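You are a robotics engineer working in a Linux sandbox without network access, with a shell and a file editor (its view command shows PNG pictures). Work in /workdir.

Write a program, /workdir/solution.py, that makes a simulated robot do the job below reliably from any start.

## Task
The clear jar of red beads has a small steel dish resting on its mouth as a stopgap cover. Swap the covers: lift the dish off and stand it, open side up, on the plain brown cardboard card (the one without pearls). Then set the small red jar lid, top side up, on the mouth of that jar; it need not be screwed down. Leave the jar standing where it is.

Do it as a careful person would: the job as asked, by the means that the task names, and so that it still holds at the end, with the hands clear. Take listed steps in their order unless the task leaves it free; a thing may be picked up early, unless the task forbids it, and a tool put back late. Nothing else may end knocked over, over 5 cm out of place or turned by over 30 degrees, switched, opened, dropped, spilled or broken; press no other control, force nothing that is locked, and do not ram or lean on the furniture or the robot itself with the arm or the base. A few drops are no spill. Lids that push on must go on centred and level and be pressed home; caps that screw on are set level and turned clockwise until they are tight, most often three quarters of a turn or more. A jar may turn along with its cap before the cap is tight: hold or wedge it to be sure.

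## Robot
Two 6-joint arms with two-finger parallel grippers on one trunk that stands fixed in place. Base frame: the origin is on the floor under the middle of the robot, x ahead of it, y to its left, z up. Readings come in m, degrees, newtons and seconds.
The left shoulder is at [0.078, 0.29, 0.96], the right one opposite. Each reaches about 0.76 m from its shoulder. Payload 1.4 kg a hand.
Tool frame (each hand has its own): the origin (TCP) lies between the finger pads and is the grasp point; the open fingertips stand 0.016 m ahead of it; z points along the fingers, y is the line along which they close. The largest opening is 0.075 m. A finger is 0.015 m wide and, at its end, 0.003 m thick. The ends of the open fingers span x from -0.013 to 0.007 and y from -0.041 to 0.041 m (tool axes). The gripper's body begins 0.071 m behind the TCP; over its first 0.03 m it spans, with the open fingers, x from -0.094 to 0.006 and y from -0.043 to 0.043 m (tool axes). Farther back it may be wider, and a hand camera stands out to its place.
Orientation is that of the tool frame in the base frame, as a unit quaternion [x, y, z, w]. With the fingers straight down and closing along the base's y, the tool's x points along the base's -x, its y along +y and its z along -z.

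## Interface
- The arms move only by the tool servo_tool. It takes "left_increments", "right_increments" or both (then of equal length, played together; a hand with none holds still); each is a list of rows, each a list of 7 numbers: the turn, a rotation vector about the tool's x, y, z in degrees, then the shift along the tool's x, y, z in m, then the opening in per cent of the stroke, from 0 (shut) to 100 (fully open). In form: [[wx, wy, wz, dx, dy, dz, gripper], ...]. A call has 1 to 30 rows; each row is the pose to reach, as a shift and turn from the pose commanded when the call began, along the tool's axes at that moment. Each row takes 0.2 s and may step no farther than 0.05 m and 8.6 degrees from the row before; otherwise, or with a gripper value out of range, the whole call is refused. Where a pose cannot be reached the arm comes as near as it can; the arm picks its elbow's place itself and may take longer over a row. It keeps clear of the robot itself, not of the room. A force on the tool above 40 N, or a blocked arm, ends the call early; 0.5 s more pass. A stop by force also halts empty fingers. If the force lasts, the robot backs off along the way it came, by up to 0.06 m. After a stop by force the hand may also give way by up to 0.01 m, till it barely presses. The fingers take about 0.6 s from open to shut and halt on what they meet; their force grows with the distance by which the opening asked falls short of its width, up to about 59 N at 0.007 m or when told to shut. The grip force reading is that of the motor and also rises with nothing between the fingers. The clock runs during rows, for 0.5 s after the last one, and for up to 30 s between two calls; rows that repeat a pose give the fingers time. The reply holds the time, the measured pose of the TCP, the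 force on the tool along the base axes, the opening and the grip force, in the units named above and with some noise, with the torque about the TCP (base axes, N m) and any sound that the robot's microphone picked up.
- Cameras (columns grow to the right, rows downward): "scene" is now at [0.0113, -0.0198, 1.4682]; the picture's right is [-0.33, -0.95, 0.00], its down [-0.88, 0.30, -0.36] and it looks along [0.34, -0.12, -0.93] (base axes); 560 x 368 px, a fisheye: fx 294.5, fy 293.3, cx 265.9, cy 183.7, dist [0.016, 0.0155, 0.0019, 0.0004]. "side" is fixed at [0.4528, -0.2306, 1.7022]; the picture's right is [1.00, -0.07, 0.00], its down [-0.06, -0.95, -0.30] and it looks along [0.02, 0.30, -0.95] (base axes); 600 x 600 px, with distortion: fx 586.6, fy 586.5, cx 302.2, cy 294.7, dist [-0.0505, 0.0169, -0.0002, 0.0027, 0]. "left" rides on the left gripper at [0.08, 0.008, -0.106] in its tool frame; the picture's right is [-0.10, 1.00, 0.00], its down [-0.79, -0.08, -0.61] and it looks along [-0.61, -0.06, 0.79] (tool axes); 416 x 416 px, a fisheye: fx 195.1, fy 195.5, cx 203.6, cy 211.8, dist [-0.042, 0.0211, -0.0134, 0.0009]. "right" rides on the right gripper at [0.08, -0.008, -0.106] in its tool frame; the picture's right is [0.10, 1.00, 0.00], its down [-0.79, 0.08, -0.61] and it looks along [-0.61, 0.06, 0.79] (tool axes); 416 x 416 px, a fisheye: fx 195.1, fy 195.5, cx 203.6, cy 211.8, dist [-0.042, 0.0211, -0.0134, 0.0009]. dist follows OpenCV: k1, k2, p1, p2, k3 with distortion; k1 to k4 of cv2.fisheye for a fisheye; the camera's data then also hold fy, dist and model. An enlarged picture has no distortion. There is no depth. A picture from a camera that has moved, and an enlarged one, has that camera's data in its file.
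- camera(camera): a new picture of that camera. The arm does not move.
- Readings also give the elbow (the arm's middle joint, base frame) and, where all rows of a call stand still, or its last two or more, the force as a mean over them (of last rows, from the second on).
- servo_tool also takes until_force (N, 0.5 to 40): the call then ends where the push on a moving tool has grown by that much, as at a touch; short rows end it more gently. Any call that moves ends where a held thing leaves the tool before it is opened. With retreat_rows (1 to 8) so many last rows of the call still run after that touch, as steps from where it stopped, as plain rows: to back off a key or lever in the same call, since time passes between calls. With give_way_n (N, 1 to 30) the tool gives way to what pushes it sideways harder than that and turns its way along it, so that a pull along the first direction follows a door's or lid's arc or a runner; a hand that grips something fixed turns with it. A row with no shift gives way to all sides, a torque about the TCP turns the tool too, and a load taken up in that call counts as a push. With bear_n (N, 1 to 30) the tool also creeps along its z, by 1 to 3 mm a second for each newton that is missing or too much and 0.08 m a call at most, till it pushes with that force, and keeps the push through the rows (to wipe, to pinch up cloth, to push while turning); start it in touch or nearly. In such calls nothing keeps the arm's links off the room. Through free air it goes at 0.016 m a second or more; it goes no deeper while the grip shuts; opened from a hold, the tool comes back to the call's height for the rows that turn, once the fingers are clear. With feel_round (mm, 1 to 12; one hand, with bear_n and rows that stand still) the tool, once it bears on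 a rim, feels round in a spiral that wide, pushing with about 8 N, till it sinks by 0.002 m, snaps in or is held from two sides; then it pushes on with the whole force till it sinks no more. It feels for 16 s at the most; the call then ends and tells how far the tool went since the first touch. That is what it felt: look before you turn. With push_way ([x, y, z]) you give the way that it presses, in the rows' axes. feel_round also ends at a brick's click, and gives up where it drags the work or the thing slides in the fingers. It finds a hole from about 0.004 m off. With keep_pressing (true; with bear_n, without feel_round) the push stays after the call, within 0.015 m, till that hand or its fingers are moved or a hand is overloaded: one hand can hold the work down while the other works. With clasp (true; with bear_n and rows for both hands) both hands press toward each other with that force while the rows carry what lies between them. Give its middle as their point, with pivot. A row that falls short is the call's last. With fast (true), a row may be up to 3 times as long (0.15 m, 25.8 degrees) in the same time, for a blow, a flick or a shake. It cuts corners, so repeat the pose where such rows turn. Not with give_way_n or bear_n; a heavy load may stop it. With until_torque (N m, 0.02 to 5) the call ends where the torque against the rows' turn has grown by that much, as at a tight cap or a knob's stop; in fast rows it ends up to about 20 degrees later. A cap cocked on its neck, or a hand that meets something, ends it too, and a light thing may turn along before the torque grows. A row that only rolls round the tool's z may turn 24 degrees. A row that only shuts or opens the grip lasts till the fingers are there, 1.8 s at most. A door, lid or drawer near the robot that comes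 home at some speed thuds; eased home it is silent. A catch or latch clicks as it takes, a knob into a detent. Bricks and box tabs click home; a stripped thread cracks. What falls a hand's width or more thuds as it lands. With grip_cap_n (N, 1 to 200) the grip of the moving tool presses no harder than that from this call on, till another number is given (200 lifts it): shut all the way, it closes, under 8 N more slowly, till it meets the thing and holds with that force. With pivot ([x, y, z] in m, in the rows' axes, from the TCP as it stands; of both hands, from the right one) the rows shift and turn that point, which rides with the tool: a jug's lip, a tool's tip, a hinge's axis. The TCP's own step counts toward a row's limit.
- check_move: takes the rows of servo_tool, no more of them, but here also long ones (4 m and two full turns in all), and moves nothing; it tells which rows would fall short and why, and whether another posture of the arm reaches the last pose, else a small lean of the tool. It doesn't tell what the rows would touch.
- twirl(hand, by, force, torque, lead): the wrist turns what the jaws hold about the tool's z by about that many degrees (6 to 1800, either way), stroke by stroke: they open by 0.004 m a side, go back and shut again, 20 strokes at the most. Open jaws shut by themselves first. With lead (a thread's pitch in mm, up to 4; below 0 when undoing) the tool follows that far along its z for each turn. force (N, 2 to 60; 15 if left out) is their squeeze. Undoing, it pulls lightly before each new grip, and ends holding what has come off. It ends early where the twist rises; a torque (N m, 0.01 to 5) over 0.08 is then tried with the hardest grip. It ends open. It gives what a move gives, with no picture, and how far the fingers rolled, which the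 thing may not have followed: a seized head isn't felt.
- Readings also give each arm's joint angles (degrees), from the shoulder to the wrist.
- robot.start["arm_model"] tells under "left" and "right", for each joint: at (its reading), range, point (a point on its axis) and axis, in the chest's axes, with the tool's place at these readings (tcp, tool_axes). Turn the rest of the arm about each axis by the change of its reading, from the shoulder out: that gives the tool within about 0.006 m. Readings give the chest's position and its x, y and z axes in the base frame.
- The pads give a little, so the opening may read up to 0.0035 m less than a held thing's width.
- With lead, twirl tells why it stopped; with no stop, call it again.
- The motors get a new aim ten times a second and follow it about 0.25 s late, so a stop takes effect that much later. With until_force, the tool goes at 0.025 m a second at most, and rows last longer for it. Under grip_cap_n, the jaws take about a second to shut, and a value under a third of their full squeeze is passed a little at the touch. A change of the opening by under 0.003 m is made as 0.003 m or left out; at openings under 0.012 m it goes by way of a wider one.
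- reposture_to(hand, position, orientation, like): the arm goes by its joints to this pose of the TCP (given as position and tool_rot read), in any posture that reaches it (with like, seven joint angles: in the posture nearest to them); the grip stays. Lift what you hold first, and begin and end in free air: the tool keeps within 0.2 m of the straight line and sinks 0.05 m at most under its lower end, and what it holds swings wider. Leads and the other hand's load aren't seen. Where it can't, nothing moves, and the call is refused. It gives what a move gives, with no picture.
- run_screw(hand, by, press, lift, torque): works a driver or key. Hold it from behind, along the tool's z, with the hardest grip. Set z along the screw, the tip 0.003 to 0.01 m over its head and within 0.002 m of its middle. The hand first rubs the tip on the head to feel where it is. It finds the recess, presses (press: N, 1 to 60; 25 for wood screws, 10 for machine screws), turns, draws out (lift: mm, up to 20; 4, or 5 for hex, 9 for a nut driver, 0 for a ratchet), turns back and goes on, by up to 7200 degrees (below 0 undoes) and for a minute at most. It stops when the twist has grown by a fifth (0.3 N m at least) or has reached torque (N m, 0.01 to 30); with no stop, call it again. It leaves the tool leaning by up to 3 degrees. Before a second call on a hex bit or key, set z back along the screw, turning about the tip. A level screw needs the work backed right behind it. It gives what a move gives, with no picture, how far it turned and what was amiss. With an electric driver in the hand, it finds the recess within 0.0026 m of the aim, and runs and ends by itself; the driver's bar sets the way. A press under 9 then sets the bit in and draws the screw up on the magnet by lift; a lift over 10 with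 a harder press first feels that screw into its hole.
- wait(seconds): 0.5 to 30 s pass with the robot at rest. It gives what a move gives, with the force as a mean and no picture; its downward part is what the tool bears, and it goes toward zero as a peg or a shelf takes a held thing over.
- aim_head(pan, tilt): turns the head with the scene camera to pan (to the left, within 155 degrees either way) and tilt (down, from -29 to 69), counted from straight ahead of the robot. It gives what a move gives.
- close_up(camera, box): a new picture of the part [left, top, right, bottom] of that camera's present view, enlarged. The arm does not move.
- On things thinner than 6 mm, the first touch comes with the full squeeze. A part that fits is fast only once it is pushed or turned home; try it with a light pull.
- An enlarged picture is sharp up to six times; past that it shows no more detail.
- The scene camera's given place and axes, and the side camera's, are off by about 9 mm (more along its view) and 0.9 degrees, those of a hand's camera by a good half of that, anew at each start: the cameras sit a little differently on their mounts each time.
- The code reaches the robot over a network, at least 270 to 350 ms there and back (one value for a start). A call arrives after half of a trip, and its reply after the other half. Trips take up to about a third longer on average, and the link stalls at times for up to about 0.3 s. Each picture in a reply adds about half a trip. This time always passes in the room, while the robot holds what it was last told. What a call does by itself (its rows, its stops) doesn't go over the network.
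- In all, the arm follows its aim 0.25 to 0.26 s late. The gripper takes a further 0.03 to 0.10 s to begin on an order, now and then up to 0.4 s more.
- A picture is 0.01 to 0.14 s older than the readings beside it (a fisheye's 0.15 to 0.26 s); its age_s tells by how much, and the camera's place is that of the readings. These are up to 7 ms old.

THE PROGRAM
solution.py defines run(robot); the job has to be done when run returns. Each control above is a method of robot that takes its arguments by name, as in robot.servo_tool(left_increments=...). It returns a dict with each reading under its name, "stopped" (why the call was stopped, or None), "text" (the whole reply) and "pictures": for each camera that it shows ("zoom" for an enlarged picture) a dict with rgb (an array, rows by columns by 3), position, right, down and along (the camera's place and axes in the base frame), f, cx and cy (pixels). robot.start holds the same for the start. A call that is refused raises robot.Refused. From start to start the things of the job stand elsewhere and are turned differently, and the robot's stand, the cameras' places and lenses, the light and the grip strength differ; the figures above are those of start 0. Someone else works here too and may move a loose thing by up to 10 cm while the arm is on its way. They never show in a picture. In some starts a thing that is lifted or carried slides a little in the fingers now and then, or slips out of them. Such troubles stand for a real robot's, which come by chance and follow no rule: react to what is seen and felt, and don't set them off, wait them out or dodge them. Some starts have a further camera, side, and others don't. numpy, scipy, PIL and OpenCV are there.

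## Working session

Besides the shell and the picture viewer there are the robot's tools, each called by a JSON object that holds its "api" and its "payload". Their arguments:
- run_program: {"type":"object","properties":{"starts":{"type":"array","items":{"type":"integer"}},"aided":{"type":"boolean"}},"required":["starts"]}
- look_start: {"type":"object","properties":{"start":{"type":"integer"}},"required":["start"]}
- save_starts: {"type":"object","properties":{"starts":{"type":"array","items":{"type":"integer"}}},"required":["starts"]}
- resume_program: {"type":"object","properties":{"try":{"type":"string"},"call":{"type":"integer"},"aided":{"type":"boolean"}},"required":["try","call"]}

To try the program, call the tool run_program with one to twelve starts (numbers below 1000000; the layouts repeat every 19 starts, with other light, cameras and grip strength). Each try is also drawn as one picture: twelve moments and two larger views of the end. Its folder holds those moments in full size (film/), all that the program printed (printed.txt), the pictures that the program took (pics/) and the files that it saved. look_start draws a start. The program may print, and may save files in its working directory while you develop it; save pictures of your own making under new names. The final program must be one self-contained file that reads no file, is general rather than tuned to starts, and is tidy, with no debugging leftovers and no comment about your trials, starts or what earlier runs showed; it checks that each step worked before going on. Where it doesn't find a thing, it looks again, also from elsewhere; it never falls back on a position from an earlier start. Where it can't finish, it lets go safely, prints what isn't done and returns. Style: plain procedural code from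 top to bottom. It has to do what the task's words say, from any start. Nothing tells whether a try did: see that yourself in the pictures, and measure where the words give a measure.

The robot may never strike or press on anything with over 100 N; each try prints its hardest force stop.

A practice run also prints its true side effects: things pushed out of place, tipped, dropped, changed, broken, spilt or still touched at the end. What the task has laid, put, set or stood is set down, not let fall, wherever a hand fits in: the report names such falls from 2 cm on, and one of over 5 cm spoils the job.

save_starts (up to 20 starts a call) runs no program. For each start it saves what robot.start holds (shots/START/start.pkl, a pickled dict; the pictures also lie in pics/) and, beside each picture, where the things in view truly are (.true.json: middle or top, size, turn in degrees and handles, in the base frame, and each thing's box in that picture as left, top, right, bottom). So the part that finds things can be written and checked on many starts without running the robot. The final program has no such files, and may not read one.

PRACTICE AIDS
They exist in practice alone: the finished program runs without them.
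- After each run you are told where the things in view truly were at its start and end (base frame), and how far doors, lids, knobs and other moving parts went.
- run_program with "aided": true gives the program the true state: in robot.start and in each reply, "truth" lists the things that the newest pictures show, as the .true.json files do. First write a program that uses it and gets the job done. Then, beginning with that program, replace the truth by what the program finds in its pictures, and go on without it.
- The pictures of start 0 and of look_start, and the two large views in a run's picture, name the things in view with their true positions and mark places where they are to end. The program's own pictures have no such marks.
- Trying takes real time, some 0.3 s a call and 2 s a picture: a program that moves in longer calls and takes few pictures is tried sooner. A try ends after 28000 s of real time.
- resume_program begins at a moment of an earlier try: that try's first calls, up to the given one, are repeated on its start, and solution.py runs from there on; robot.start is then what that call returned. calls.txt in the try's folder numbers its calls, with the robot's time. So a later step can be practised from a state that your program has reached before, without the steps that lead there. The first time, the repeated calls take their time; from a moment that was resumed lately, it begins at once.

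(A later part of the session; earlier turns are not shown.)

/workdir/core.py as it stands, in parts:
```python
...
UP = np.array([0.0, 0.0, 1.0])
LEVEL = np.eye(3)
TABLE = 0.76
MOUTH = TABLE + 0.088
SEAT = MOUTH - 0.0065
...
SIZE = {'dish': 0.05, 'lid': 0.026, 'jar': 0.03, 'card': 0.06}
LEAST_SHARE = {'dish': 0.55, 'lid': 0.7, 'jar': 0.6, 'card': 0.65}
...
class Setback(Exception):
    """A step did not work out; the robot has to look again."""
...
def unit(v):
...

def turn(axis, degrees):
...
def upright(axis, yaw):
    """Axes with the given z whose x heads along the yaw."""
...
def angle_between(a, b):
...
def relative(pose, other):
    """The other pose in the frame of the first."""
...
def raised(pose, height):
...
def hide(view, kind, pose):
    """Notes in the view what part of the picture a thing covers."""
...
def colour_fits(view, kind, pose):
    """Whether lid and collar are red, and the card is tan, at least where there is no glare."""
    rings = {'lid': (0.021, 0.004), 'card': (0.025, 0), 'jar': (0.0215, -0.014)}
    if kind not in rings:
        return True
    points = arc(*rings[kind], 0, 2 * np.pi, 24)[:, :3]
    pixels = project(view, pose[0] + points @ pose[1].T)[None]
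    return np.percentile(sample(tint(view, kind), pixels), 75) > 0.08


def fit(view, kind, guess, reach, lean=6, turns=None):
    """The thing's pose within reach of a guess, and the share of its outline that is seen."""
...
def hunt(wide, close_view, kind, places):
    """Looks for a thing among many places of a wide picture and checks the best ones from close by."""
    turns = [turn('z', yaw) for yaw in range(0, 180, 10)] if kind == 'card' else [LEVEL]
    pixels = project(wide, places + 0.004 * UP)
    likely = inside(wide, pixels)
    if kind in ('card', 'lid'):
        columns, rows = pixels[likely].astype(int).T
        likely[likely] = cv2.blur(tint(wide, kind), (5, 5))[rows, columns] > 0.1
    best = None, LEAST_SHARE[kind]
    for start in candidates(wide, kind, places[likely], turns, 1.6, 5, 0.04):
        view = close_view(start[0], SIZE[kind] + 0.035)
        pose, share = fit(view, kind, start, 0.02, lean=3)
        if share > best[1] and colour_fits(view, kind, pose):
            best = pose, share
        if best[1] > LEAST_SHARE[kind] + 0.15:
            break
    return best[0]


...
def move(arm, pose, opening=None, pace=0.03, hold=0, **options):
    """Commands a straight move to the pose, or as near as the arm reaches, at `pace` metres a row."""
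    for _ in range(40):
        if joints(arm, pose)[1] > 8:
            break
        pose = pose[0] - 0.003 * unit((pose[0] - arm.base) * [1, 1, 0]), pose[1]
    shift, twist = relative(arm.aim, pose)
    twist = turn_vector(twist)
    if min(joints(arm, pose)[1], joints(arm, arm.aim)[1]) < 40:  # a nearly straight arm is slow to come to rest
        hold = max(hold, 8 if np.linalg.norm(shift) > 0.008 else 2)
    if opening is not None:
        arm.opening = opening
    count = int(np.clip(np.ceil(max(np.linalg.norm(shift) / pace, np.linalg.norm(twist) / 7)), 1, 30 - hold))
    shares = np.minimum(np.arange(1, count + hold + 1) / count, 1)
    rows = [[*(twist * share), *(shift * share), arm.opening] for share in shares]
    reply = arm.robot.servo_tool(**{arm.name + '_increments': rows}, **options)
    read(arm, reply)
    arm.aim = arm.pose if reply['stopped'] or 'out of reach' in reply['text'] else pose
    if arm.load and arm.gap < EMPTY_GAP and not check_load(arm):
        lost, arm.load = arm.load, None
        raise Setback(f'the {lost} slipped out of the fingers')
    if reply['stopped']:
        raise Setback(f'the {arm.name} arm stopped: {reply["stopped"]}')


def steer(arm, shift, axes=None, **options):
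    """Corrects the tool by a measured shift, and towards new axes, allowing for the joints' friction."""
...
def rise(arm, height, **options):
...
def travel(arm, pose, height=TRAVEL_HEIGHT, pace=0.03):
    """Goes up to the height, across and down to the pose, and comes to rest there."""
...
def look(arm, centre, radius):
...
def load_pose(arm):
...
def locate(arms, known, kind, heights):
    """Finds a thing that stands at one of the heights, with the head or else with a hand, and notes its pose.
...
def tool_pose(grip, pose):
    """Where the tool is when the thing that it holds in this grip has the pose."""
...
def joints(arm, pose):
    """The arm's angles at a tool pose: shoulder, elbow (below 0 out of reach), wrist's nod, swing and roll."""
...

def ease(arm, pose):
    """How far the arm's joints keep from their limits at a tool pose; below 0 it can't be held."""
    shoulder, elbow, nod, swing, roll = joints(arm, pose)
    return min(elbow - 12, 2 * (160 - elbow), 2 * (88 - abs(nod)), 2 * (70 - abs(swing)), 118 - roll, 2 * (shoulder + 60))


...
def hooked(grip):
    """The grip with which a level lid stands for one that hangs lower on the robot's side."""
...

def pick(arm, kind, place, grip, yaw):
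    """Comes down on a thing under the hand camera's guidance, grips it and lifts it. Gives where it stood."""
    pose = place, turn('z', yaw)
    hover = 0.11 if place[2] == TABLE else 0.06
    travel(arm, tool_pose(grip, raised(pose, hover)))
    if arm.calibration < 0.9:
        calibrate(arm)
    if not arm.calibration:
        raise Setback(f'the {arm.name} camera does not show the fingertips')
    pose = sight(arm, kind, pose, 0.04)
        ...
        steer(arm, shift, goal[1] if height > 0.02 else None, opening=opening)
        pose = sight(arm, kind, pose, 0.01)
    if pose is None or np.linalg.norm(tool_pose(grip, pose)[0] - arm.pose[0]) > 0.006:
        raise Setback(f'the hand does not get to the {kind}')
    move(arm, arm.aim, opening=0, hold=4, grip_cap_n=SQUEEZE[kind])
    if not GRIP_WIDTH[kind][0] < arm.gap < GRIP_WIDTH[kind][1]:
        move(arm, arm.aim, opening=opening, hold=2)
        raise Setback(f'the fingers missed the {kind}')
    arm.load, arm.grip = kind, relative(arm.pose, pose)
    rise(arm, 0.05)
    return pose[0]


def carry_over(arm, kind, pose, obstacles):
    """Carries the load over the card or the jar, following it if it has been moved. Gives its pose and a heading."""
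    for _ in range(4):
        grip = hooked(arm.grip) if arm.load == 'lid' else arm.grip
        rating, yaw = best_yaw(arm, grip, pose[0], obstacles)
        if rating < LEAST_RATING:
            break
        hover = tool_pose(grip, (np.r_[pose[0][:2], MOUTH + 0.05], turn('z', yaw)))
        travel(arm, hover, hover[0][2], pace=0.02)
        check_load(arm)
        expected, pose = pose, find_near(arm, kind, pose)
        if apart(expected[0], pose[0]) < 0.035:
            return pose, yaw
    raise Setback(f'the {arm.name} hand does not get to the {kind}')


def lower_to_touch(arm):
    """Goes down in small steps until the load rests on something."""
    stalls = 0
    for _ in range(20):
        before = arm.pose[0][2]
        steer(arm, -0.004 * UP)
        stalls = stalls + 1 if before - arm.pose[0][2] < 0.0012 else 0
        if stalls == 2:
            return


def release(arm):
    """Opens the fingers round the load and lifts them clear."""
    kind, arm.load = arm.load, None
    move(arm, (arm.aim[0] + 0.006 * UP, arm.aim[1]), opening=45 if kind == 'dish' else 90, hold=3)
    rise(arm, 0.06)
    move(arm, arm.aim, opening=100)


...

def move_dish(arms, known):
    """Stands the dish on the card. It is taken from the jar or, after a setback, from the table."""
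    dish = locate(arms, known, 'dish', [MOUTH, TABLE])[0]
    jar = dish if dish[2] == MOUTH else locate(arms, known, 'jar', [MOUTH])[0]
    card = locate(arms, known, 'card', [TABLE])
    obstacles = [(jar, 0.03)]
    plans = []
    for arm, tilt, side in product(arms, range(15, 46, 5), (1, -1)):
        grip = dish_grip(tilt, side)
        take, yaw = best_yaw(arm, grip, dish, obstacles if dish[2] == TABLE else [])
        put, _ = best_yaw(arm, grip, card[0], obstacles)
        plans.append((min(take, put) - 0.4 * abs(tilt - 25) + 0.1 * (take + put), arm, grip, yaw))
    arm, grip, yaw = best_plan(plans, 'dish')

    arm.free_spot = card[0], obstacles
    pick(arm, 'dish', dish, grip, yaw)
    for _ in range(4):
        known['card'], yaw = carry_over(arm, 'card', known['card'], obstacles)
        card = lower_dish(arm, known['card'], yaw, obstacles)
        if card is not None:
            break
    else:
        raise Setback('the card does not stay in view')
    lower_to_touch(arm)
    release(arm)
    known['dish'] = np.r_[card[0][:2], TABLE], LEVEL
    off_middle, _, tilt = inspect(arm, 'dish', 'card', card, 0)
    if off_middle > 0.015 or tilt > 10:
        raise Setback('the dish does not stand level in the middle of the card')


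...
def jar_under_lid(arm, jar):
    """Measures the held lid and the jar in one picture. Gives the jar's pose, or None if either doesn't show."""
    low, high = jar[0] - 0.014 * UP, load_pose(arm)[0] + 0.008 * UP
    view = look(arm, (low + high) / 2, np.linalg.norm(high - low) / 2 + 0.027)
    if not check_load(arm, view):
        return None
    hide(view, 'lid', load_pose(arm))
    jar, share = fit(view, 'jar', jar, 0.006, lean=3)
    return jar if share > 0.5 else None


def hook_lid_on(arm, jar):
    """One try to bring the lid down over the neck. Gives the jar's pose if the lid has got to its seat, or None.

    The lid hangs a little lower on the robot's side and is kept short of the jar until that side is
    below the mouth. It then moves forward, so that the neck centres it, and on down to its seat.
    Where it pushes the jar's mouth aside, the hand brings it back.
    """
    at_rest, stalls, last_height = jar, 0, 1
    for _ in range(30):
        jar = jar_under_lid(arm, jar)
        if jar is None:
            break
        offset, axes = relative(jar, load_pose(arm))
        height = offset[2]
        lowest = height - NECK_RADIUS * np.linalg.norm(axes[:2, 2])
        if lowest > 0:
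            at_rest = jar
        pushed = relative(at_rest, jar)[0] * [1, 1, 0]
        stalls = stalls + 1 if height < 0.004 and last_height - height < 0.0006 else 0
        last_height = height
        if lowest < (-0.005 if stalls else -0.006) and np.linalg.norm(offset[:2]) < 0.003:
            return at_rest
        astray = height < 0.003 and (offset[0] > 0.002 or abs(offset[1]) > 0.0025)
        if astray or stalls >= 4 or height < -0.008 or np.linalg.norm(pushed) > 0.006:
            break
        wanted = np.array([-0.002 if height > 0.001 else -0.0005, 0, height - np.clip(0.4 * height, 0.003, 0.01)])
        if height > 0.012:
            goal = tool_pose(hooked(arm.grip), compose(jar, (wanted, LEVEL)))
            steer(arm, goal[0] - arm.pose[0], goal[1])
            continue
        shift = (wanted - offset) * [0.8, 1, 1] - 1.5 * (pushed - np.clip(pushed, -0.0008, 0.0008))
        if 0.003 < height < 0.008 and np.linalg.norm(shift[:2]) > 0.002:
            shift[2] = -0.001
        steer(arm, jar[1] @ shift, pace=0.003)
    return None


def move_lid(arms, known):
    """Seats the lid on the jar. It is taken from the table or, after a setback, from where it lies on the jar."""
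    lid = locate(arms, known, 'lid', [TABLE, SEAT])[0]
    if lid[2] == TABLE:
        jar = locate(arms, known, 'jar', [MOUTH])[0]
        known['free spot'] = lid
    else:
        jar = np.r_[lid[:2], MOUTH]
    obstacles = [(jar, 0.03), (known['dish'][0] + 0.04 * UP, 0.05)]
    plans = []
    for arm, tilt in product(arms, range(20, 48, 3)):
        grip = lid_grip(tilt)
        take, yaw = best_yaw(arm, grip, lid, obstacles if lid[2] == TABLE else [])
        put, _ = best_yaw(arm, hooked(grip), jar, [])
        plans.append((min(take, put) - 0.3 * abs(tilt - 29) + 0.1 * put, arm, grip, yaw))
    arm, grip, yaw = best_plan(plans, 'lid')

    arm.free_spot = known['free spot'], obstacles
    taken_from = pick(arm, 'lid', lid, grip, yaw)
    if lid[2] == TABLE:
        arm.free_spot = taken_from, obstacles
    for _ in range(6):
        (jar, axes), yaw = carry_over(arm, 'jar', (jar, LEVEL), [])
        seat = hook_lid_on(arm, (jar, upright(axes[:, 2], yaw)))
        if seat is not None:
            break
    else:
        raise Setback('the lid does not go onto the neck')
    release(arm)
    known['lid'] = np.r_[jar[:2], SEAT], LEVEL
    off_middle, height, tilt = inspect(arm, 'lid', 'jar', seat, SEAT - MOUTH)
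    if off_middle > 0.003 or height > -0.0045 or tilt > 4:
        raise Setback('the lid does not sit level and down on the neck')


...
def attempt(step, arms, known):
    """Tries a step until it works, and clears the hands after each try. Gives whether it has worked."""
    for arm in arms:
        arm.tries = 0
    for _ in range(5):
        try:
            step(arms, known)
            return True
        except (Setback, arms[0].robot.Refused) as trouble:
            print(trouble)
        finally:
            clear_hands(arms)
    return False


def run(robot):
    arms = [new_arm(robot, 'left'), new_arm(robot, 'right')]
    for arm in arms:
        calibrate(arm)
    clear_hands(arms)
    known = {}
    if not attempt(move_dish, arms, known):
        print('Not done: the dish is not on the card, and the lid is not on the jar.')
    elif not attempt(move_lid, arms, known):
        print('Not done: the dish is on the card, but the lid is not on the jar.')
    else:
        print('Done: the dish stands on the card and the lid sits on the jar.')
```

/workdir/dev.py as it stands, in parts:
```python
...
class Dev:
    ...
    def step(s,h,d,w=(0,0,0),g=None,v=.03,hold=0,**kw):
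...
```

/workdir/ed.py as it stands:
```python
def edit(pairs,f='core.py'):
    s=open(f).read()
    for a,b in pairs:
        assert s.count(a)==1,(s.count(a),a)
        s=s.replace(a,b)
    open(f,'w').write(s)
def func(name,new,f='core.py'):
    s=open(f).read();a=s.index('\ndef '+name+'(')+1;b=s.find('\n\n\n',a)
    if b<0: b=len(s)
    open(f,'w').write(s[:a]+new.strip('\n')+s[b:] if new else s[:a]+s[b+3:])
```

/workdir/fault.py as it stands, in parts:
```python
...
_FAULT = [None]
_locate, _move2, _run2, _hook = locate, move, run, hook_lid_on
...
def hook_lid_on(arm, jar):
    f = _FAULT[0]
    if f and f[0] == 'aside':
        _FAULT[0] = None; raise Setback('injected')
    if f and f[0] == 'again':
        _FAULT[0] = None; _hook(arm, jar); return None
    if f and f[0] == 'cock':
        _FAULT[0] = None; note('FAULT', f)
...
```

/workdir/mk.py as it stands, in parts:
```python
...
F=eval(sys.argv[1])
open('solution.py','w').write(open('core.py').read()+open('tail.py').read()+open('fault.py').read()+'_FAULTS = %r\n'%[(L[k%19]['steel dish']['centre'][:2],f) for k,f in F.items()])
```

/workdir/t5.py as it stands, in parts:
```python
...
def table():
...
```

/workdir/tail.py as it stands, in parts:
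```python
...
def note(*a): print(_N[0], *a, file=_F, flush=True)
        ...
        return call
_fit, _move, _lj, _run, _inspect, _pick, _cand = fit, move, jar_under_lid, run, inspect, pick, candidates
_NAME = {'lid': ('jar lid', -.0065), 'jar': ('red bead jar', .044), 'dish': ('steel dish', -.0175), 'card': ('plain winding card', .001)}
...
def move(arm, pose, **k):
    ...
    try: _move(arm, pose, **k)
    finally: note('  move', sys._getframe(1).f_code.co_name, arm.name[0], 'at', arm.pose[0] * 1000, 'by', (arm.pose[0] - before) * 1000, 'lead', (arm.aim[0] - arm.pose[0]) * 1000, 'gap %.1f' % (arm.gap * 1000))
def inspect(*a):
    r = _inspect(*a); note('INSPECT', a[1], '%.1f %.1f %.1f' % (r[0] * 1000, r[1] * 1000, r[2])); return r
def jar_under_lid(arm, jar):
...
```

```bash
cd /workdir && cat > e1.py <<'E'
from ed import *
edit([
("""        if best[1] > LEAST_SHARE[kind] + 0.15:
            break
    return best[0]""","""        if best[1] > 0.85:
            break
    return best[0]"""),
("""    if min(joints(arm, pose)[1], joints(arm, arm.aim)[1]) < 40:  # a nearly straight arm is slow to come to rest
""","""    if stretched(arm, pose) or stretched(arm, arm.aim):
"""),
("""def ease(arm, pose):""",'''def stretched(arm, pose):
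    """Whether the arm is nearly straight. It is then slow to come to rest, and sags when it draws back."""
    return joints(arm, pose)[1] < 40


def ease(arm, pose):'''),
("""    arm.load, arm.grip = kind, relative(arm.pose, pose)
    rise(arm, 0.05)
""","""    arm.load, arm.grip = kind, relative(arm.pose, pose)
"""),
("grips it and lifts it. Gives where it stood.","and grips it. Gives where it stands."),
("guidance, and grips","guidance and grips"),
("def pick(arm, kind","def take(arm, kind"),
("""        travel(arm, hover, hover[0][2], pace=0.02)
""","""        if stretched(arm, hover):
            hover = hover[0] - 0.03 * turn('z', yaw)[:, 0], hover[1]
        travel(arm, hover, hover[0][2], pace=0.02)
"""),
("""        if stalls == 2:
            return
""","""        if stalls == 2:
            break
    move(arm, (arm.aim[0] + 0.005 * UP, arm.aim[1]))
"""),
("Goes down in small steps until the load rests on something.","Goes down in small steps until the load rests on something, and eases off."),
("""    move(arm, (arm.aim[0] + 0.006 * UP, arm.aim[1]), opening=45 if kind == 'dish' else 90, hold=3)
""","""    move(arm, arm.aim, opening=45 if kind == 'dish' else 90, hold=3)
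"""),
("def take(arm, kind","def pick(arm, kind"),
])
func('inspect','''
def stands_on(arm, kind, support_kind, support, height, leeway, most_tilt):
    """Whether a thing that has been let go stands level on the middle of its support. Looks from up to three places."""
    guess = raised(support, height)
    for _ in range(3):
        view = look(arm, guess[0] + SIZE[kind] / 3 * UP, SIZE[kind] + 0.024)
        pose, share = fit(view, kind, guess, 0.018)
        hide(view, kind, pose)
        under, under_share = fit(view, support_kind, (pose[0] - height * UP, support[1]), 0.01, lean=3)
        miss, depth = pose[0] - raised(under, height)[0], unit(pose[0] - view['position'])
        miss -= np.clip(miss @ depth, -0.0045, 0.0045) * depth  # one picture tells little along its line of sight
        seen = share > LEAST_SHARE[kind] and under_share > LEAST_SHARE[support_kind]
        if seen and np.linalg.norm(miss) < leeway and angle_between(pose[1][:, 2], under[1][:, 2]) < most_tilt:
            return True
        rise(arm, 0.025, hold=2)
    return False
''')
edit([
('''def move_dish(arms, known):
    """Stands the dish on the card. It is taken from the jar or, after a setback, from the table."""
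    dish = locate(arms, known, 'dish', [MOUTH, TABLE])[0]
''','''def move_dish(arms, known, again):
    """Stands the dish on the card. It is taken from the jar or, after a setback, from the table."""
    dish = locate(arms, known, 'dish', [MOUTH, TABLE] if again else [MOUTH])[0]
'''),
("""    pick(arm, 'dish', dish, grip, yaw)
""","""    pick(arm, 'dish', dish, grip, yaw)
    rise(arm, 0.05)
"""),
("""    off_middle, _, tilt = inspect(arm, 'dish', 'card', card, 0)
    if off_middle > 0.015 or tilt > 10:
""","""    if not stands_on(arm, 'dish', 'card', card, 0, leeway=0.012, most_tilt=10):
"""),
("Gives the jar's pose if the lid has got to its seat, or None.","Gives whether it has got to its seat."),
("""    at_rest, stalls, last_height = jar, 0, 1
""","""    at_rest, stalls, last_height = jar, 0, 1
    slanting = stretched(arm, tool_pose(hooked(arm.grip), jar))
"""),
("            return at_rest\n","            return True\n"),
("""        if height > 0.012:
            goal""","""        if slanting and height > 0.004:
            wanted[0] += min(offset[0] - wanted[0], 0) * (wanted[2] - 0.001) / height
        if height > 0.012:
            goal"""),
("""        steer(arm, jar[1] @ shift, pace=0.003)
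    return None
""",'''        steer(arm, jar[1] @ shift, pace=0.003)
    return False


def lift_off(arm):
    """Lifts the held lid a little. Gives whether it comes off: a seated lid takes the jar along, and is put back."""
    aim, height = arm.aim, arm.pose[0][2]
    for _ in range(8):
        if arm.pose[0][2] < height + 0.007:
            steer(arm, 0.004 * UP)
    jar = jar_under_lid(arm, (load_pose(arm)[0] + 0.003 * UP, LEVEL))
    if jar is None or relative(jar, load_pose(arm))[0][2] > -0.003:
        return True
    move(arm, aim, pace=0.003, hold=2)
    return False
'''),
("Where it pushes the jar's mouth aside, the hand brings it back.","Where it pushes the jar's mouth aside, the hand brings it back. A stretched arm comes down on a\n    slant, so that it never has to draw back."),
('''def move_lid(arms, known):''','''def move_lid(arms, known, again):'''),
("'lid', [TABLE, SEAT])[0]","'lid', [TABLE, SEAT] if again else [TABLE])[0]"),
("""        arm.free_spot = taken_from, obstacles
    for _ in range(6):
        (jar, axes), yaw = carry_over(arm, 'jar', (jar, LEVEL), [])
        seat = hook_lid_on(arm, (jar, upright(axes[:, 2], yaw)))
        if seat is not None:
            break
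    else:
        raise Setback('the lid does not go onto the neck')
    release(arm)
    known['lid'] = np.r_[jar[:2], SEAT], LEVEL
    off_middle, height, tilt = inspect(arm, 'lid', 'jar', seat, SEAT - MOUTH)
    if off_middle > 0.003 or height > -0.0045 or tilt > 4:
""","""        arm.free_spot = taken_from, obstacles
        rise(arm, 0.05)
    seated, axes = lid[2] == SEAT and not lift_off(arm), LEVEL
    for _ in range(6):
        if not seated:
            (jar, axes), yaw = carry_over(arm, 'jar', (jar, LEVEL), [])
            seated = hook_lid_on(arm, (jar, upright(axes[:, 2], yaw))) or not lift_off(arm)
    if not seated:
        raise Setback('the lid does not go onto the neck')
    mouth = load_pose(arm)[0] + (MOUTH - SEAT) * UP, axes
    release(arm)
    known['lid'] = np.r_[mouth[0][:2], SEAT], LEVEL
    if not stands_on(arm, 'lid', 'jar', mouth, SEAT - MOUTH, leeway=0.002, most_tilt=4):
"""),
("""    for _ in range(5):
        try:
            step(arms, known)
""","""    for count in range(5):
        try:
            step(arms, known, again=count > 0)
"""),
])
edit([
("_fit, _move, _lj, _run, _inspect, _pick, _cand = fit, move, jar_under_lid, run, inspect, pick, candidates","_fit, _move, _lj, _run, _inspect, _pick, _cand, _lift = fit, move, jar_under_lid, run, stands_on, pick, candidates, lift_off"),
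("""def inspect(*a):
    r = _inspect(*a); note('INSPECT', a[1], '%.1f %.1f %.1f' % (r[0] * 1000, r[1] * 1000, r[2])); return r""",
"""def stands_on(*a, **k):
    r = _inspect(*a, **k); note('INSPECT', a[1], r); return r
def lift_off(arm):
    note('LIFT'); r = _lift(arm); note('LIFTED', r); return r"""),
("'gap %.1f' % (arm.gap * 1000))","'gap %.1f' % (arm.gap * 1000), 'elb %.0f' % joints(arm, arm.pose)[1])"),
],'tail.py')
edit([("_FAULT[0] = None; _hook(arm, jar); return None","_FAULT[0] = None; _hook(arm, jar); return False"),
("        return jar\n    return _hook","        return True\n    return _hook"),
("def run(robot):","""_stands = stands_on
def stands_on(arm, kind, *a, **k):
    f = _FAULT[0]
    r = _stands(arm, kind, *a, **k)
    if f and f[0] == 'doubt' and kind == f[1]:
        _FAULT[0] = None; note('FAULT', f); return False
    return r
def run(robot):""")],'fault.py')
E
python e1.py && python -c "import core" && awk 'length>120' core.py; grep -n "def pick" -A2 core.py; cat core.py tail.py > solution.py
```

```text
    return min(elbow - 12, 2 * (160 - elbow), 2 * (88 - abs(nod)), 2 * (70 - abs(swing)), 118 - roll, 2 * (shoulder + 60))
609:def pick(arm, kind, place, grip, yaw):
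610-    """Comes down on a thing under the hand camera's guidance and grips it. Gives where it stands."""
611-    pose = place, turn('z', yaw)
```

{"api": "run_program", "payload": {"starts": [146,165,135,150]}}

```text
start 146: the program ran to its end; ended at 210 s after 145 calls; force stops 0; side effects: none; picture: runs/027_start146/film.png
truly, at the start (base frame, m): steel dish middle [0.654, 0.031, 0.865], turned -100.0 degrees; plain winding card middle [0.52, 0.148, 0.761], turned 132.0 degrees; jar lid middle [0.6, -0.149, 0.766], turned -90.0 degrees; red bead jar middle [0.654, 0.031, 0.804], turned -100.0 degrees
truly, at the end (base frame, m): steel dish middle [0.522, 0.147, 0.779], turned -123.0 degrees; plain winding card middle [0.52, 0.148, 0.761], turned 132.0 degrees; jar lid middle [0.656, 0.032, 0.848], turned -78.0 degrees; red bead jar middle [0.656, 0.032, 0.804], turned -100.0 degrees
truly, parts that move: lower front lock turns from 0 (shut) to 80 (open) degrees: -0 at the start, -0 to -0 on the way, -0 at the end; upper front lock turns from 0 (shut) to 80 (open) degrees: -0 at the start, -0 to -0 on the way, -0 at the end
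87 the hand does not get to the lid
145 Done: the dish stands on the card and the lid sits on the jar.

start 165: the program ran to its end; ended at 839 s after 678 calls; force stops 0; side effects: none; picture: runs/027_start165/film.png
truly, at the start (base frame, m): steel dish middle [0.654, 0.031, 0.865], turned -100.0 degrees; plain winding card middle [0.52, 0.148, 0.761], turned 132.0 degrees; jar lid middle [0.6, -0.149, 0.766], turned -90.0 degrees; red bead jar middle [0.654, 0.031, 0.804], turned -100.0 degrees
truly, at the end (base frame, m): steel dish middle [0.523, 0.147, 0.779], turned -123.0 degrees; plain winding card middle [0.52, 0.148, 0.761], turned 132.0 degrees; jar lid middle [0.61, 0.0, 0.766], turned -69.0 degrees; red bead jar middle [0.657, 0.03, 0.804], turned -100.0 degrees
truly, parts that move: lower front lock turns from 0 (shut) to 80 (open) degrees: -0 at the start, -0 to -0 on the way, -0 at the end; upper front lock turns from 0 (shut) to 80 (open) degrees: -0 at the start, -0 to -0 on the way, -0 at the end
145 the lid does not sit level and down on the neck
354 the lid does not sit level and down on the neck
452 the lid does not sit level and down on the neck
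583 the left hand is held up by something
657 the left hand is held up by something
678 Not done: the dish is on the card, but the lid is not on the jar.

start 135: the program ran to its end; ended at 148 s after 113 calls; force stops 0; side effects: none; picture: runs/027_start135/film.png
truly, at the start (base frame, m): steel dish middle [0.363, 0.011, 0.865], turned -10.0 degrees; plain winding card middle [0.327, 0.157, 0.761], turned -139.0 degrees; jar lid middle [0.572, -0.148, 0.766], turned -45.0 degrees; red bead jar middle [0.363, 0.011, 0.804], turned -10.0 degrees; upper front lock middle [0.537, 0.3, 0.831], turned to -0.0 degrees (shut 0.0, open 80.0); lower front lock middle [0.532, 0.294, 0.805], turned to -0.0 degrees (shut 0.0, open 80.0); front leg section middle [0.552, 0.316, 0.867], slid to -0.0 (shut 0.0, open 0.15); front leg foot section middle [0.547, 0.311, 0.846], slid to -0.0 (shut 0.0, open 0.15); front tripod leg middle [0.564, 0.329, 0.919], turned to -0.0 degrees (shut -1.0, open 16.0); teal floss middle [0.276, 0.376, 0.761]; front leg brace middle [0.574, 0.339, 0.846], turned to 0.0 degrees (shut -2.0, open 60.0); glass bowl middle [0.619, 0.211, 0.784], turned -45.0 degrees; teal floss reel middle [0.201, 0.421, 0.786], turned -45.0 degrees; tripod middle [0.601, 0.368, 0.951], turned -45.0 degrees; tassel floss middle [0.632, 0.071, 0.763]; tassel floss middle [0.632, 0.069, 0.761]
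truly, at the end (base frame, m): steel dish middle [0.327, 0.161, 0.779], turned 11.0 degrees; plain winding card middle [0.327, 0.157, 0.761], turned -139.0 degrees; jar lid middle [0.364, 0.011, 0.848], turned -19.0 degrees; red bead jar middle [0.364, 0.011, 0.804], turned -11.0 degrees; teal floss reel middle [0.201, 0.421, 0.786], turned -45.0 degrees; winder spindle middle [0.184, 0.523, 0.784], turned to 0.0 degrees (shut 0.0, open 360.0); teal floss middle [0.276, 0.376, 0.761]; turn counter pointer middle [0.227, 0.56, 0.778], turned to 0.0 degrees (shut 0.0, open 360.0); winder crank middle [0.125, 0.582, 0.781], turned to 0.0 degrees (shut 0.0, open 360.0); gold thread reel middle [0.432, 0.467, 0.786], turned -45.0 degrees; gold thread middle [0.443, 0.464, 0.76]; thimble middle [0.237, 0.647, 0.771], turned -45.0 degrees; tilt lock knob middle [0.581, 0.371, 1.096], turned to 0.0 degrees (shut 0.0, open 120.0); front tripod leg middle [0.564, 0.329, 0.919], turned to -0.0 degrees (shut -1.0, open 16.0); front leg section middle [0.552, 0.316, 0.867], slid to -0.0 (shut 0.0, open 0.15); left tripod leg middle [0.586, 0.424, 0.919], turned to -0.0 degrees (shut -1.0, open 16.0)
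truly, parts that move: upper front lock turns from 0 (shut) to 80 (open) degrees: -0 at the start, -0 to -0 on the way, -0 at the end; lower front lock turns from 0 (shut) to 80 (open) degrees: -0 at the start, -0 to -0 on the way, -0 at the end; front leg section slides from 0 (shut) to 150 (open) mm: -0 at the start, -0 to -0 on the way, -0 at the end; front leg foot section slides from 0 (shut) to 150 (open) mm: -0 at the start, -0 to -0 on the way, -0 at the end; front tripod leg turns from -1 (shut) to 16 (open) degrees: -0 at the start, -0 to -0 on the way, -0 at the end; front leg brace turns from -2 (shut) to 60 (open) degrees: 0 at the start, 0 to 0 on the way, 0 at the end; winder spindle turns from 0 (shut) to 360 (open) degrees: 0 at the start, 0 to 0 on the way, 0 at the end; turn counter pointer turns from 0 (shut) to 360 (open) degrees: 0 at the start, 0 to 0 on the way, 0 at the end
113 Done: the dish stands on the card and the lid sits on the jar.

start 150: the program ran to its end; ended at 145 s after 119 calls; force stops 0; side effects: none; picture: runs/027_start150/film.png
truly, at the start (base frame, m): steel dish middle [0.45, 0.071, 0.865], turned 104.0 degrees; plain winding card middle [0.405, 0.245, 0.761], turned -37.0 degrees; jar lid middle [0.633, -0.138, 0.766], turned -45.0 degrees; red bead jar middle [0.45, 0.071, 0.804], turned 104.0 degrees; teal floss middle [0.347, 0.376, 0.761]; teal floss reel middle [0.272, 0.421, 0.786], turned -45.0 degrees; upper front lock middle [0.608, 0.3, 0.831], turned to -0.0 degrees (shut 0.0, open 80.0); front leg section middle [0.623, 0.316, 0.867], slid to -0.0 (shut 0.0, open 0.15); front leg foot section middle [0.618, 0.31, 0.846], slid to -0.0 (shut 0.0, open 0.15); lower front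 lock middle [0.603, 0.294, 0.805], turned to -0.0 degrees (shut 0.0, open 80.0); front tripod leg middle [0.635, 0.329, 0.919], turned to -0.0 degrees (shut -1.0, open 16.0); front leg brace middle [0.644, 0.338, 0.846], turned to 0.0 degrees (shut -2.0, open 60.0); gold thread reel middle [0.503, 0.466, 0.786], turned -45.0 degrees; tripod middle [0.672, 0.368, 0.951], turned -45.0 degrees; tilt lock knob middle [0.652, 0.371, 1.096], turned to 0.0 degrees (shut 0.0, open 120.0); winder spindle middle [0.255, 0.523, 0.784], turned to 0.0 degrees (shut 0.0, open 360.0)
truly, at the end (base frame, m): steel dish middle [0.405, 0.246, 0.779], turned 126.0 degrees; plain winding card middle [0.405, 0.245, 0.761], turned -38.0 degrees; jar lid middle [0.45, 0.072, 0.848], turned -18.0 degrees; red bead jar middle [0.45, 0.072, 0.804], turned 104.0 degrees; teal floss reel middle [0.272, 0.421, 0.786], turned -45.0 degrees; winder spindle middle [0.255, 0.523, 0.784], turned to 0.0 degrees (shut 0.0, open 360.0); winder crank middle [0.196, 0.582, 0.781], turned to 0.0 degrees (shut 0.0, open 360.0); teal floss middle [0.347, 0.376, 0.761]; thimble middle [0.308, 0.647, 0.771], turned -45.0 degrees; gold thread reel middle [0.503, 0.466, 0.786], turned -45.0 degrees; gold thread middle [0.514, 0.464, 0.76]; teaspoon middle [0.343, 0.711, 0.767], turned -33.0 degrees; front tripod leg middle [0.635, 0.329, 0.919], turned to -0.0 degrees (shut -1.0, open 16.0); tilt lock knob middle [0.652, 0.371, 1.096], turned to 0.0 degrees (shut 0.0, open 120.0); front leg section middle [0.623, 0.316, 0.867], slid to -0.0 (shut 0.0, open 0.15)
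truly, parts that move: upper front lock turns from 0 (shut) to 80 (open) degrees: -0 at the start, -0 to -0 on the way, -0 at the end; front leg section slides from 0 (shut) to 150 (open) mm: -0 at the start, -0 to -0 on the way, -0 at the end; front leg foot section slides from 0 (shut) to 150 (open) mm: -0 at the start, -0 to -0 on the way, -0 at the end; lower front lock turns from 0 (shut) to 80 (open) degrees: -0 at the start, -0 to -0 on the way, -0 at the end; front tripod leg turns from -1 (shut) to 16 (open) degrees: -0 at the start, -0 to -0 on the way, -0 at the end; front leg brace turns from -2 (shut) to 60 (open) degrees: 0 at the start, 0 to 0 on the way, 0 at the end; tilt lock knob turns from 0 (shut) to 120 (open) degrees: 0 at the start, 0 to 0 on the way, 0 at the end; winder spindle turns from 0 (shut) to 360 (open) degrees: 0 at the start, 0 to 0 on the way, 0 at the end
119 Done: the dish stands on the card and the lid sits on the jar.
```

```bash
cd /workdir && sed -n 85,235p runs/027_start165/notes.txt | cut -c1-150 | grep -v " fit .*\(check_load\|jar_under\)\| hunt " | sed 's/ gap [0-9.]*//'
```

```text
87 OFFSET [-21.3  -6.8  50.4] lid tilt [-7.  -0.6] jar [-0.6  0.2] grip [ 9.5 -0.4 17. ]
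88   move steer r at [638.   26.1 912.8] by [ 1.6  8.  -9.5] lead [-1.2  0.8 -6.8] elb 28
89 OFFSET [-19.8  -0.3  41.6] lid tilt [-4.9  0.1] jar [-0.9  0. ] grip [11.1 -0.  14.6]
90   move steer r at [640.7  27.6 904. ] by [ 2.8  1.6 -8.7] lead [ 0.3  1.2 -8.1] elb 29
91 OFFSET [-2.2  1.4 26.7] lid tilt [3.7 0.3] jar [-1.1 -0.2] grip [ 7.   1.6 29.4]
92   move steer r at [638.5  25.3 872.6] by [ -2.   -2.3 -31.5] lead [0.3 0.3 9.8] elb 54
93 OFFSET [22.7  3.4 -6.8] lid tilt [-6.7 -1.7] jar [-1.4 -1.4] grip [-1.9  5.2 45.4]
93 LIFT
94   move steer r at [638.5  25.1 874.2] by [0.1 0.  1.7] lead [ 0.3  0.4 12.2] elb 54
95   move steer r at [639.5  24.4 880.6] by [ 1.  -0.7  6.4] lead [-0.6  1.1  9.8] elb 54
96 LOST
96 LIFTED True
97   move rise r at [636.8  24.3 905.8] by [-1.5 -1.3 25.3] lead [ 1.5  1.3 14.8] elb 51
98   move travel r at [622.5  24.1 917.2] by [-14.3  -0.2  11.4] lead [-2.  -2.   3.4] elb 53
100 fit 53 sight<find_near jar share 0.82 at [661.7  35.3 855.8] moved [ 2.2 -2.4  1.8] tilt [-0.9 -0.5]
101 OFFSET [15.5  6.8 37. ] lid tilt [-6.7  0.8] jar [-0.9 -1.3] grip [-7.6 -2.6 55.4]
102   move steer r at [607.6   9.4 901. ] by [-14.7 -14.4 -16. ] lead [ 1.3 -1.2  9.8] elb 60
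103 OFFSET [-8.   1.3 19.3] lid tilt [-4.5 -1.3] jar [-0.9 -1.2] grip [-7.3 -2.5 54.7]
104   move steer r at [614.2  12.7 906.7] by [6.9 3.6 5.9] lead [-0.4 -1.8 -4.9] elb 61
105 OFFSET [ 6.  10.8 28.6] lid tilt [-7.5 -8.3] jar [-1.  -0.8] grip [-9.9  7.8 58.8]
106   move steer r at [610.9   1.4 893.4] by [ -3.1 -10.9 -12.9] lead [-0.4  0.6  0.5] elb 63
107 OFFSET [-11.  -12.8  14.6] lid tilt [-4.9  6.3] jar [-1.1 -1.3] grip [-6.9 -0.6 54. ]
108   move steer r at [610.   13.6 888.9] by [-0.7 12.2 -4.5] lead [ 3.4  0.9 -1. ] elb 62
109 OFFSET [-7.4  2.6 10.4] lid tilt [-5.4  1.9] jar [-1.  -1.4] grip [-5.6 -2.  51.8]
110   move steer r at [614.9  14.8 886.1] by [ 5.   1.4 -2.9] lead [ 3.4 -0.1 -2.3] elb 61
111 OFFSET [-1.   1.3  7.5] lid tilt [-5.8  1.9] jar [-1.2 -1.3] grip [-6.4 -2.3 53. ]
112   move steer r at [615.7  14.1 885. ] by [ 0.9 -0.4 -1.1] lead [ 2.3 -0.3 -4.2] elb 61
113 OFFSET [1.8 0.2 6.3] lid tilt [-6.   1.8] jar [-1.4 -1.1] grip [-7.  -2.5 54.2]
114   move steer r at [614.4  13.5 880.9] by [-1.7 -0.7 -4. ] lead [ 0.8 -0.9 -1.2] elb 62
115 OFFSET [-2.2 -0.1  2. ] lid tilt [-5.8  2.1] jar [-1.3 -1.4] grip [-7.  -2.4 54. ]
116   move steer r at [614.3  13.4 879.8] by [-0.   0.2 -1. ] lead [-0.1 -0.8 -3.2] elb 62
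117 OFFSET [1.1 0.4 1. ] lid tilt [-6.3  2.1] jar [-1.  -1.5] grip [-7.2 -2.4 54.3]
118   move steer r at [613.6  13.3 878.3] by [-0.8 -0.3 -2. ] lead [-0.2 -1.1 -4.7] elb 63
119 OFFSET [-0.7  0.4 -0.4] lid tilt [-6.1  1.9] jar [-1.3 -1.4] grip [-7.6 -2.6 55.2]
120   move steer r at [614.3  13.5 878.6] by [0.7 0.2 0.2] lead [-0.8 -1.3 -8. ] elb 63
121 OFFSET [-1.5  0.5  0.1] lid tilt [-6.2  1.7] jar [-1.5 -1.4] grip [-7.3 -2.5 54.6]
122   move steer r at [614.   13.3 875.9] by [-0.2  0.  -2.2] lead [-0.5 -1.4 -8.3] elb 63
123 OFFSET [-3.6  0.7 -2.1] lid tilt [-6.   1.5] jar [-1.6 -1.5] grip [-6.6 -2.3 53.3]
124   move steer r at [614.1  12.9 873. ] by [ 0.1 -0.3 -2.9] lead [ 0.3 -0.8 -8.4] elb 63
125 OFFSET [-6.7  2.  -5.5] lid tilt [-5.3  1.2] jar [-1.2 -1.7] grip [-3.7  0.2 48.6]
126   move steer r at [618.8  14.1 868.6] by [ 4.6  1.3 -4.3] lead [ 0.8 -0.9 -6.8] elb 62
127 OFFSET [ 17.5  -7.9 -11.5] lid tilt [-5.3  7. ] jar [-2.3 -2.1] grip [-10.1  -8.3  59.4]
127 LIFT
128   move steer r at [618.9  14.3 869.4] by [-0.1  0.4  0.5] lead [ 0.5 -0.8 -3.6] elb 62
129   move steer r at [618.4  14.3 869.3] by [-0.5  0.  -0.1] lead [ 0.8 -0.5  0.5] elb 61
130   move steer r at [617.7  14.  869.4] by [-0.7 -0.3  0.1] lead [1.4 0.1 4.4] elb 61
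131   move steer r at [617.2  13.6 869.8] by [-0.5 -0.4  0.4] lead [1.7 0.7 8. ] elb 61
132   move steer r at [616.8  13.4 870.2] by [-0.4 -0.2  0.4] lead [ 2.1  1.  11.6] elb 61
133   move steer r at [616.1  13.4 871.3] by [-0.7  0.   1.1] lead [ 2.8  1.  14.5] elb 60
134   move steer r at [616.4  13.  876.1] by [ 0.3 -0.4  4.8] lead [ 2.4  1.6 13.7] elb 60
135 OFFSET [-0.2 -1.7 -5.1] lid tilt [-4.6 -0.6] jar [-1.7 -1.4] grip [-7.1 -2.6 54.6]
136   move lift_off r at [620.3  14.  870.3] by [ 3.9  1.  -5.2] lead [-0.7 -0.8 -8.5] elb 61
136 LIFTED False
137   move release r at [620.2  14.1 870. ] by [-0.1  0.1 -0.3] lead [-0.6 -0.9 -8.2] elb 61
138   move rise r at [617.8  14.3 915.6] by [-2.4  0.2 45.6] lead [ 2.4 -0.2 14.4] elb 55
139   move release r at [618.1  13.4 915.3] by [ 0.3 -0.9 -0.3] lead [ 2.1  0.7 14.7] elb 55
140 fit 93 stands_on<stands_on lid share 0.67 at [655.6  34.5 844.6] moved [-10.5  -1.3  -3.8] tilt [-2.2 -2.2]
140 fit 94 stands_on<stands_on jar share 0.49 at [643.3  28.3 851.8] moved [-12.4  -6.1   0.7] tilt [-0.  -2.4]
141   move rise r at [616.4  12.6 927.2] by [-1.4 -0.5 11.9] lead [ 1.4  0.5 13.1] elb 55
142 fit 95 stands_on<stands_on lid share 0.72 at [656.2  35.3 844.3] moved [-9.9 -0.4 -4.1] tilt [-2.  -2.1]
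142 fit 96 stands_on<stands_on jar share 0.51 at [640.   26.6 854.8] moved [-16.2  -8.7   4. ] tilt [-0.6 -1.9]
143   move rise r at [614.1  12.2 938.1] by [-2.1 -0.4 10.9] lead [ 2.1  0.4 14.1] elb 54
144 fit 97 stands_on<stands_on lid share 0.68 at [656.6  35.3 844.5] moved [-9.5 -0.5 -3.9] tilt [-2. -2.]
144 fit 98 stands_on<stands_on jar share 0.55 at [640.2  26.3 856.1] moved [-16.4  -8.9   5.1] tilt [-0.2 -1.6]
145   move rise r at [614.2  10.5 949.7] by [-0.6 -0.9 11.1] lead [ 0.6  0.9 13.9] elb 52
145 INSPECT lid False
145 PRINT the lid does not sit level and down on the neck
146   move travel l at [ 220.6  420.  1029.6] by [-0.1  1.3  2.1] lead [-0.6  0.   0.4] elb 91
147   move travel r at [ 219.3 -419.1 1028.3] by [-394.9 -429.6   78.6] lead [ 0.7 -0.9  1.7] elb 91
151 fit 100 hunt<survey lid share 0.98 at [598.2  -4.2 762.8] moved [-1.8 -0.2  2.8] tilt [-0.4 -0.2]
155 fit 102 hunt<survey jar share 0.97 at [666.3  34.5 848.1] moved [-1.7 -1.5  0.1] tilt [ 0.1 -0.1]
155 PICK lid left [600.4  -4.2 760. ] yaw 1 tilt 47 grip [ 8.   0.  16.5] ease 37
156   move travel l at [593.8  -2.9 963.8] by [ 373.2 -422.9  -65.8] lead [ 0.1 -1.4 -3.8] elb 18
157   move travel l at [593.1  -3.6 878.2] by [ -0.7  -0.7 -85.6] lead [ 0.8 -0.7  8.9] elb 39
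158 fit 103 sight<pick lid share 0.89 at [594.2 -24.1 772.2] moved [ -6.2 -19.9  12.2] tilt [-2.6  4.7]
159   move steer l at [583.4 -13.3 878.9] by [-9.9 -9.9  1.4] lead [ 0.1 -2.8  9.2] elb 51
160 fit 104 sight<pick lid share 0.94 at [593.5 -25.  773.2] moved [-0.7 -0.9  1. ] tilt [-2.3  5.5]
161   move steer l at [586.7 -19.5 853.9] by [  2.2  -6.1 -24.4] lead [-2.8 -1.4 -9.3] elb 55
162 fit 105 sight<pick lid share 0.90 at [590.7 -22.3 771.2] moved [-2.8  2.8 -2. ] tilt [-1.8  5.7]
163   move steer l at [583.  -18.9 814.5] by [ -3.7   1.3 -39. ] lead [ -2.6   0.7 -10.6] elb 56
164 fit 106 sight<pick lid share 0.82 at [590.9 -19.  769.7] moved [ 0.2  3.2 -1.5] tilt [-1.9  6.5]
165   move steer l at [582.7 -17.  798.7] by [ -0.4   1.9 -14.8] lead [-1.8  2.1 -9.8] elb 58
166 fit 107 sight<pick lid share 0.82 at [588.7 -15.4 770. ] moved [-2.2  3.6  0.3] tilt [-1.4  5.8]
167   move steer l at [580.3 -14.6 790.8] by [-2.5  2.2 -6.7] lead [-0.8  2.9 -8.6] elb 59
168 fit 108 sight<pick lid share 0.86 at [588.6 -14.8 770.1] moved [-0.1  0.6  0.1] tilt [-1.6  5.5]
169   move steer l at [581.2 -14.4 788.7] by [ 0.6  0.1 -1.3] lead [-1.2  3.3 -9.5] elb 59
170 fit 109 sight<pick lid share 0.81 at [588.4 -14.6 770.1] moved [-0.1  0.3  0. ] tilt [-1.7  5.4]
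171   move pick l at [581.2 -13.7 786.8] by [-0.2 -0.2 -0.8] lead [-1.2  2.6 -7.6] elb 59
171 PICKED [ 7.8  0.9 16.4]
172   move rise l at [577.7 -12.2 823.7] by [-3.5  1.5 36.9] lead [ 3.5 -1.5 13.1] elb 56
173   move rise l at [576.  -11.1 899.2] by [-1.7  1.1 75.5] lead [ 1.7 -1.1 14.9] elb 49
174   move travel l at [627.8  50.4 908.4] by [51.8 61.5  9.2] lead [ 3.  -1.   5.7] elb 55
176 fit 111 sight<find_near jar share 0.99 at [657.8  24.7 862.1] moved [-8.6 -9.8 14.1] tilt [-1.2  4.7]
```

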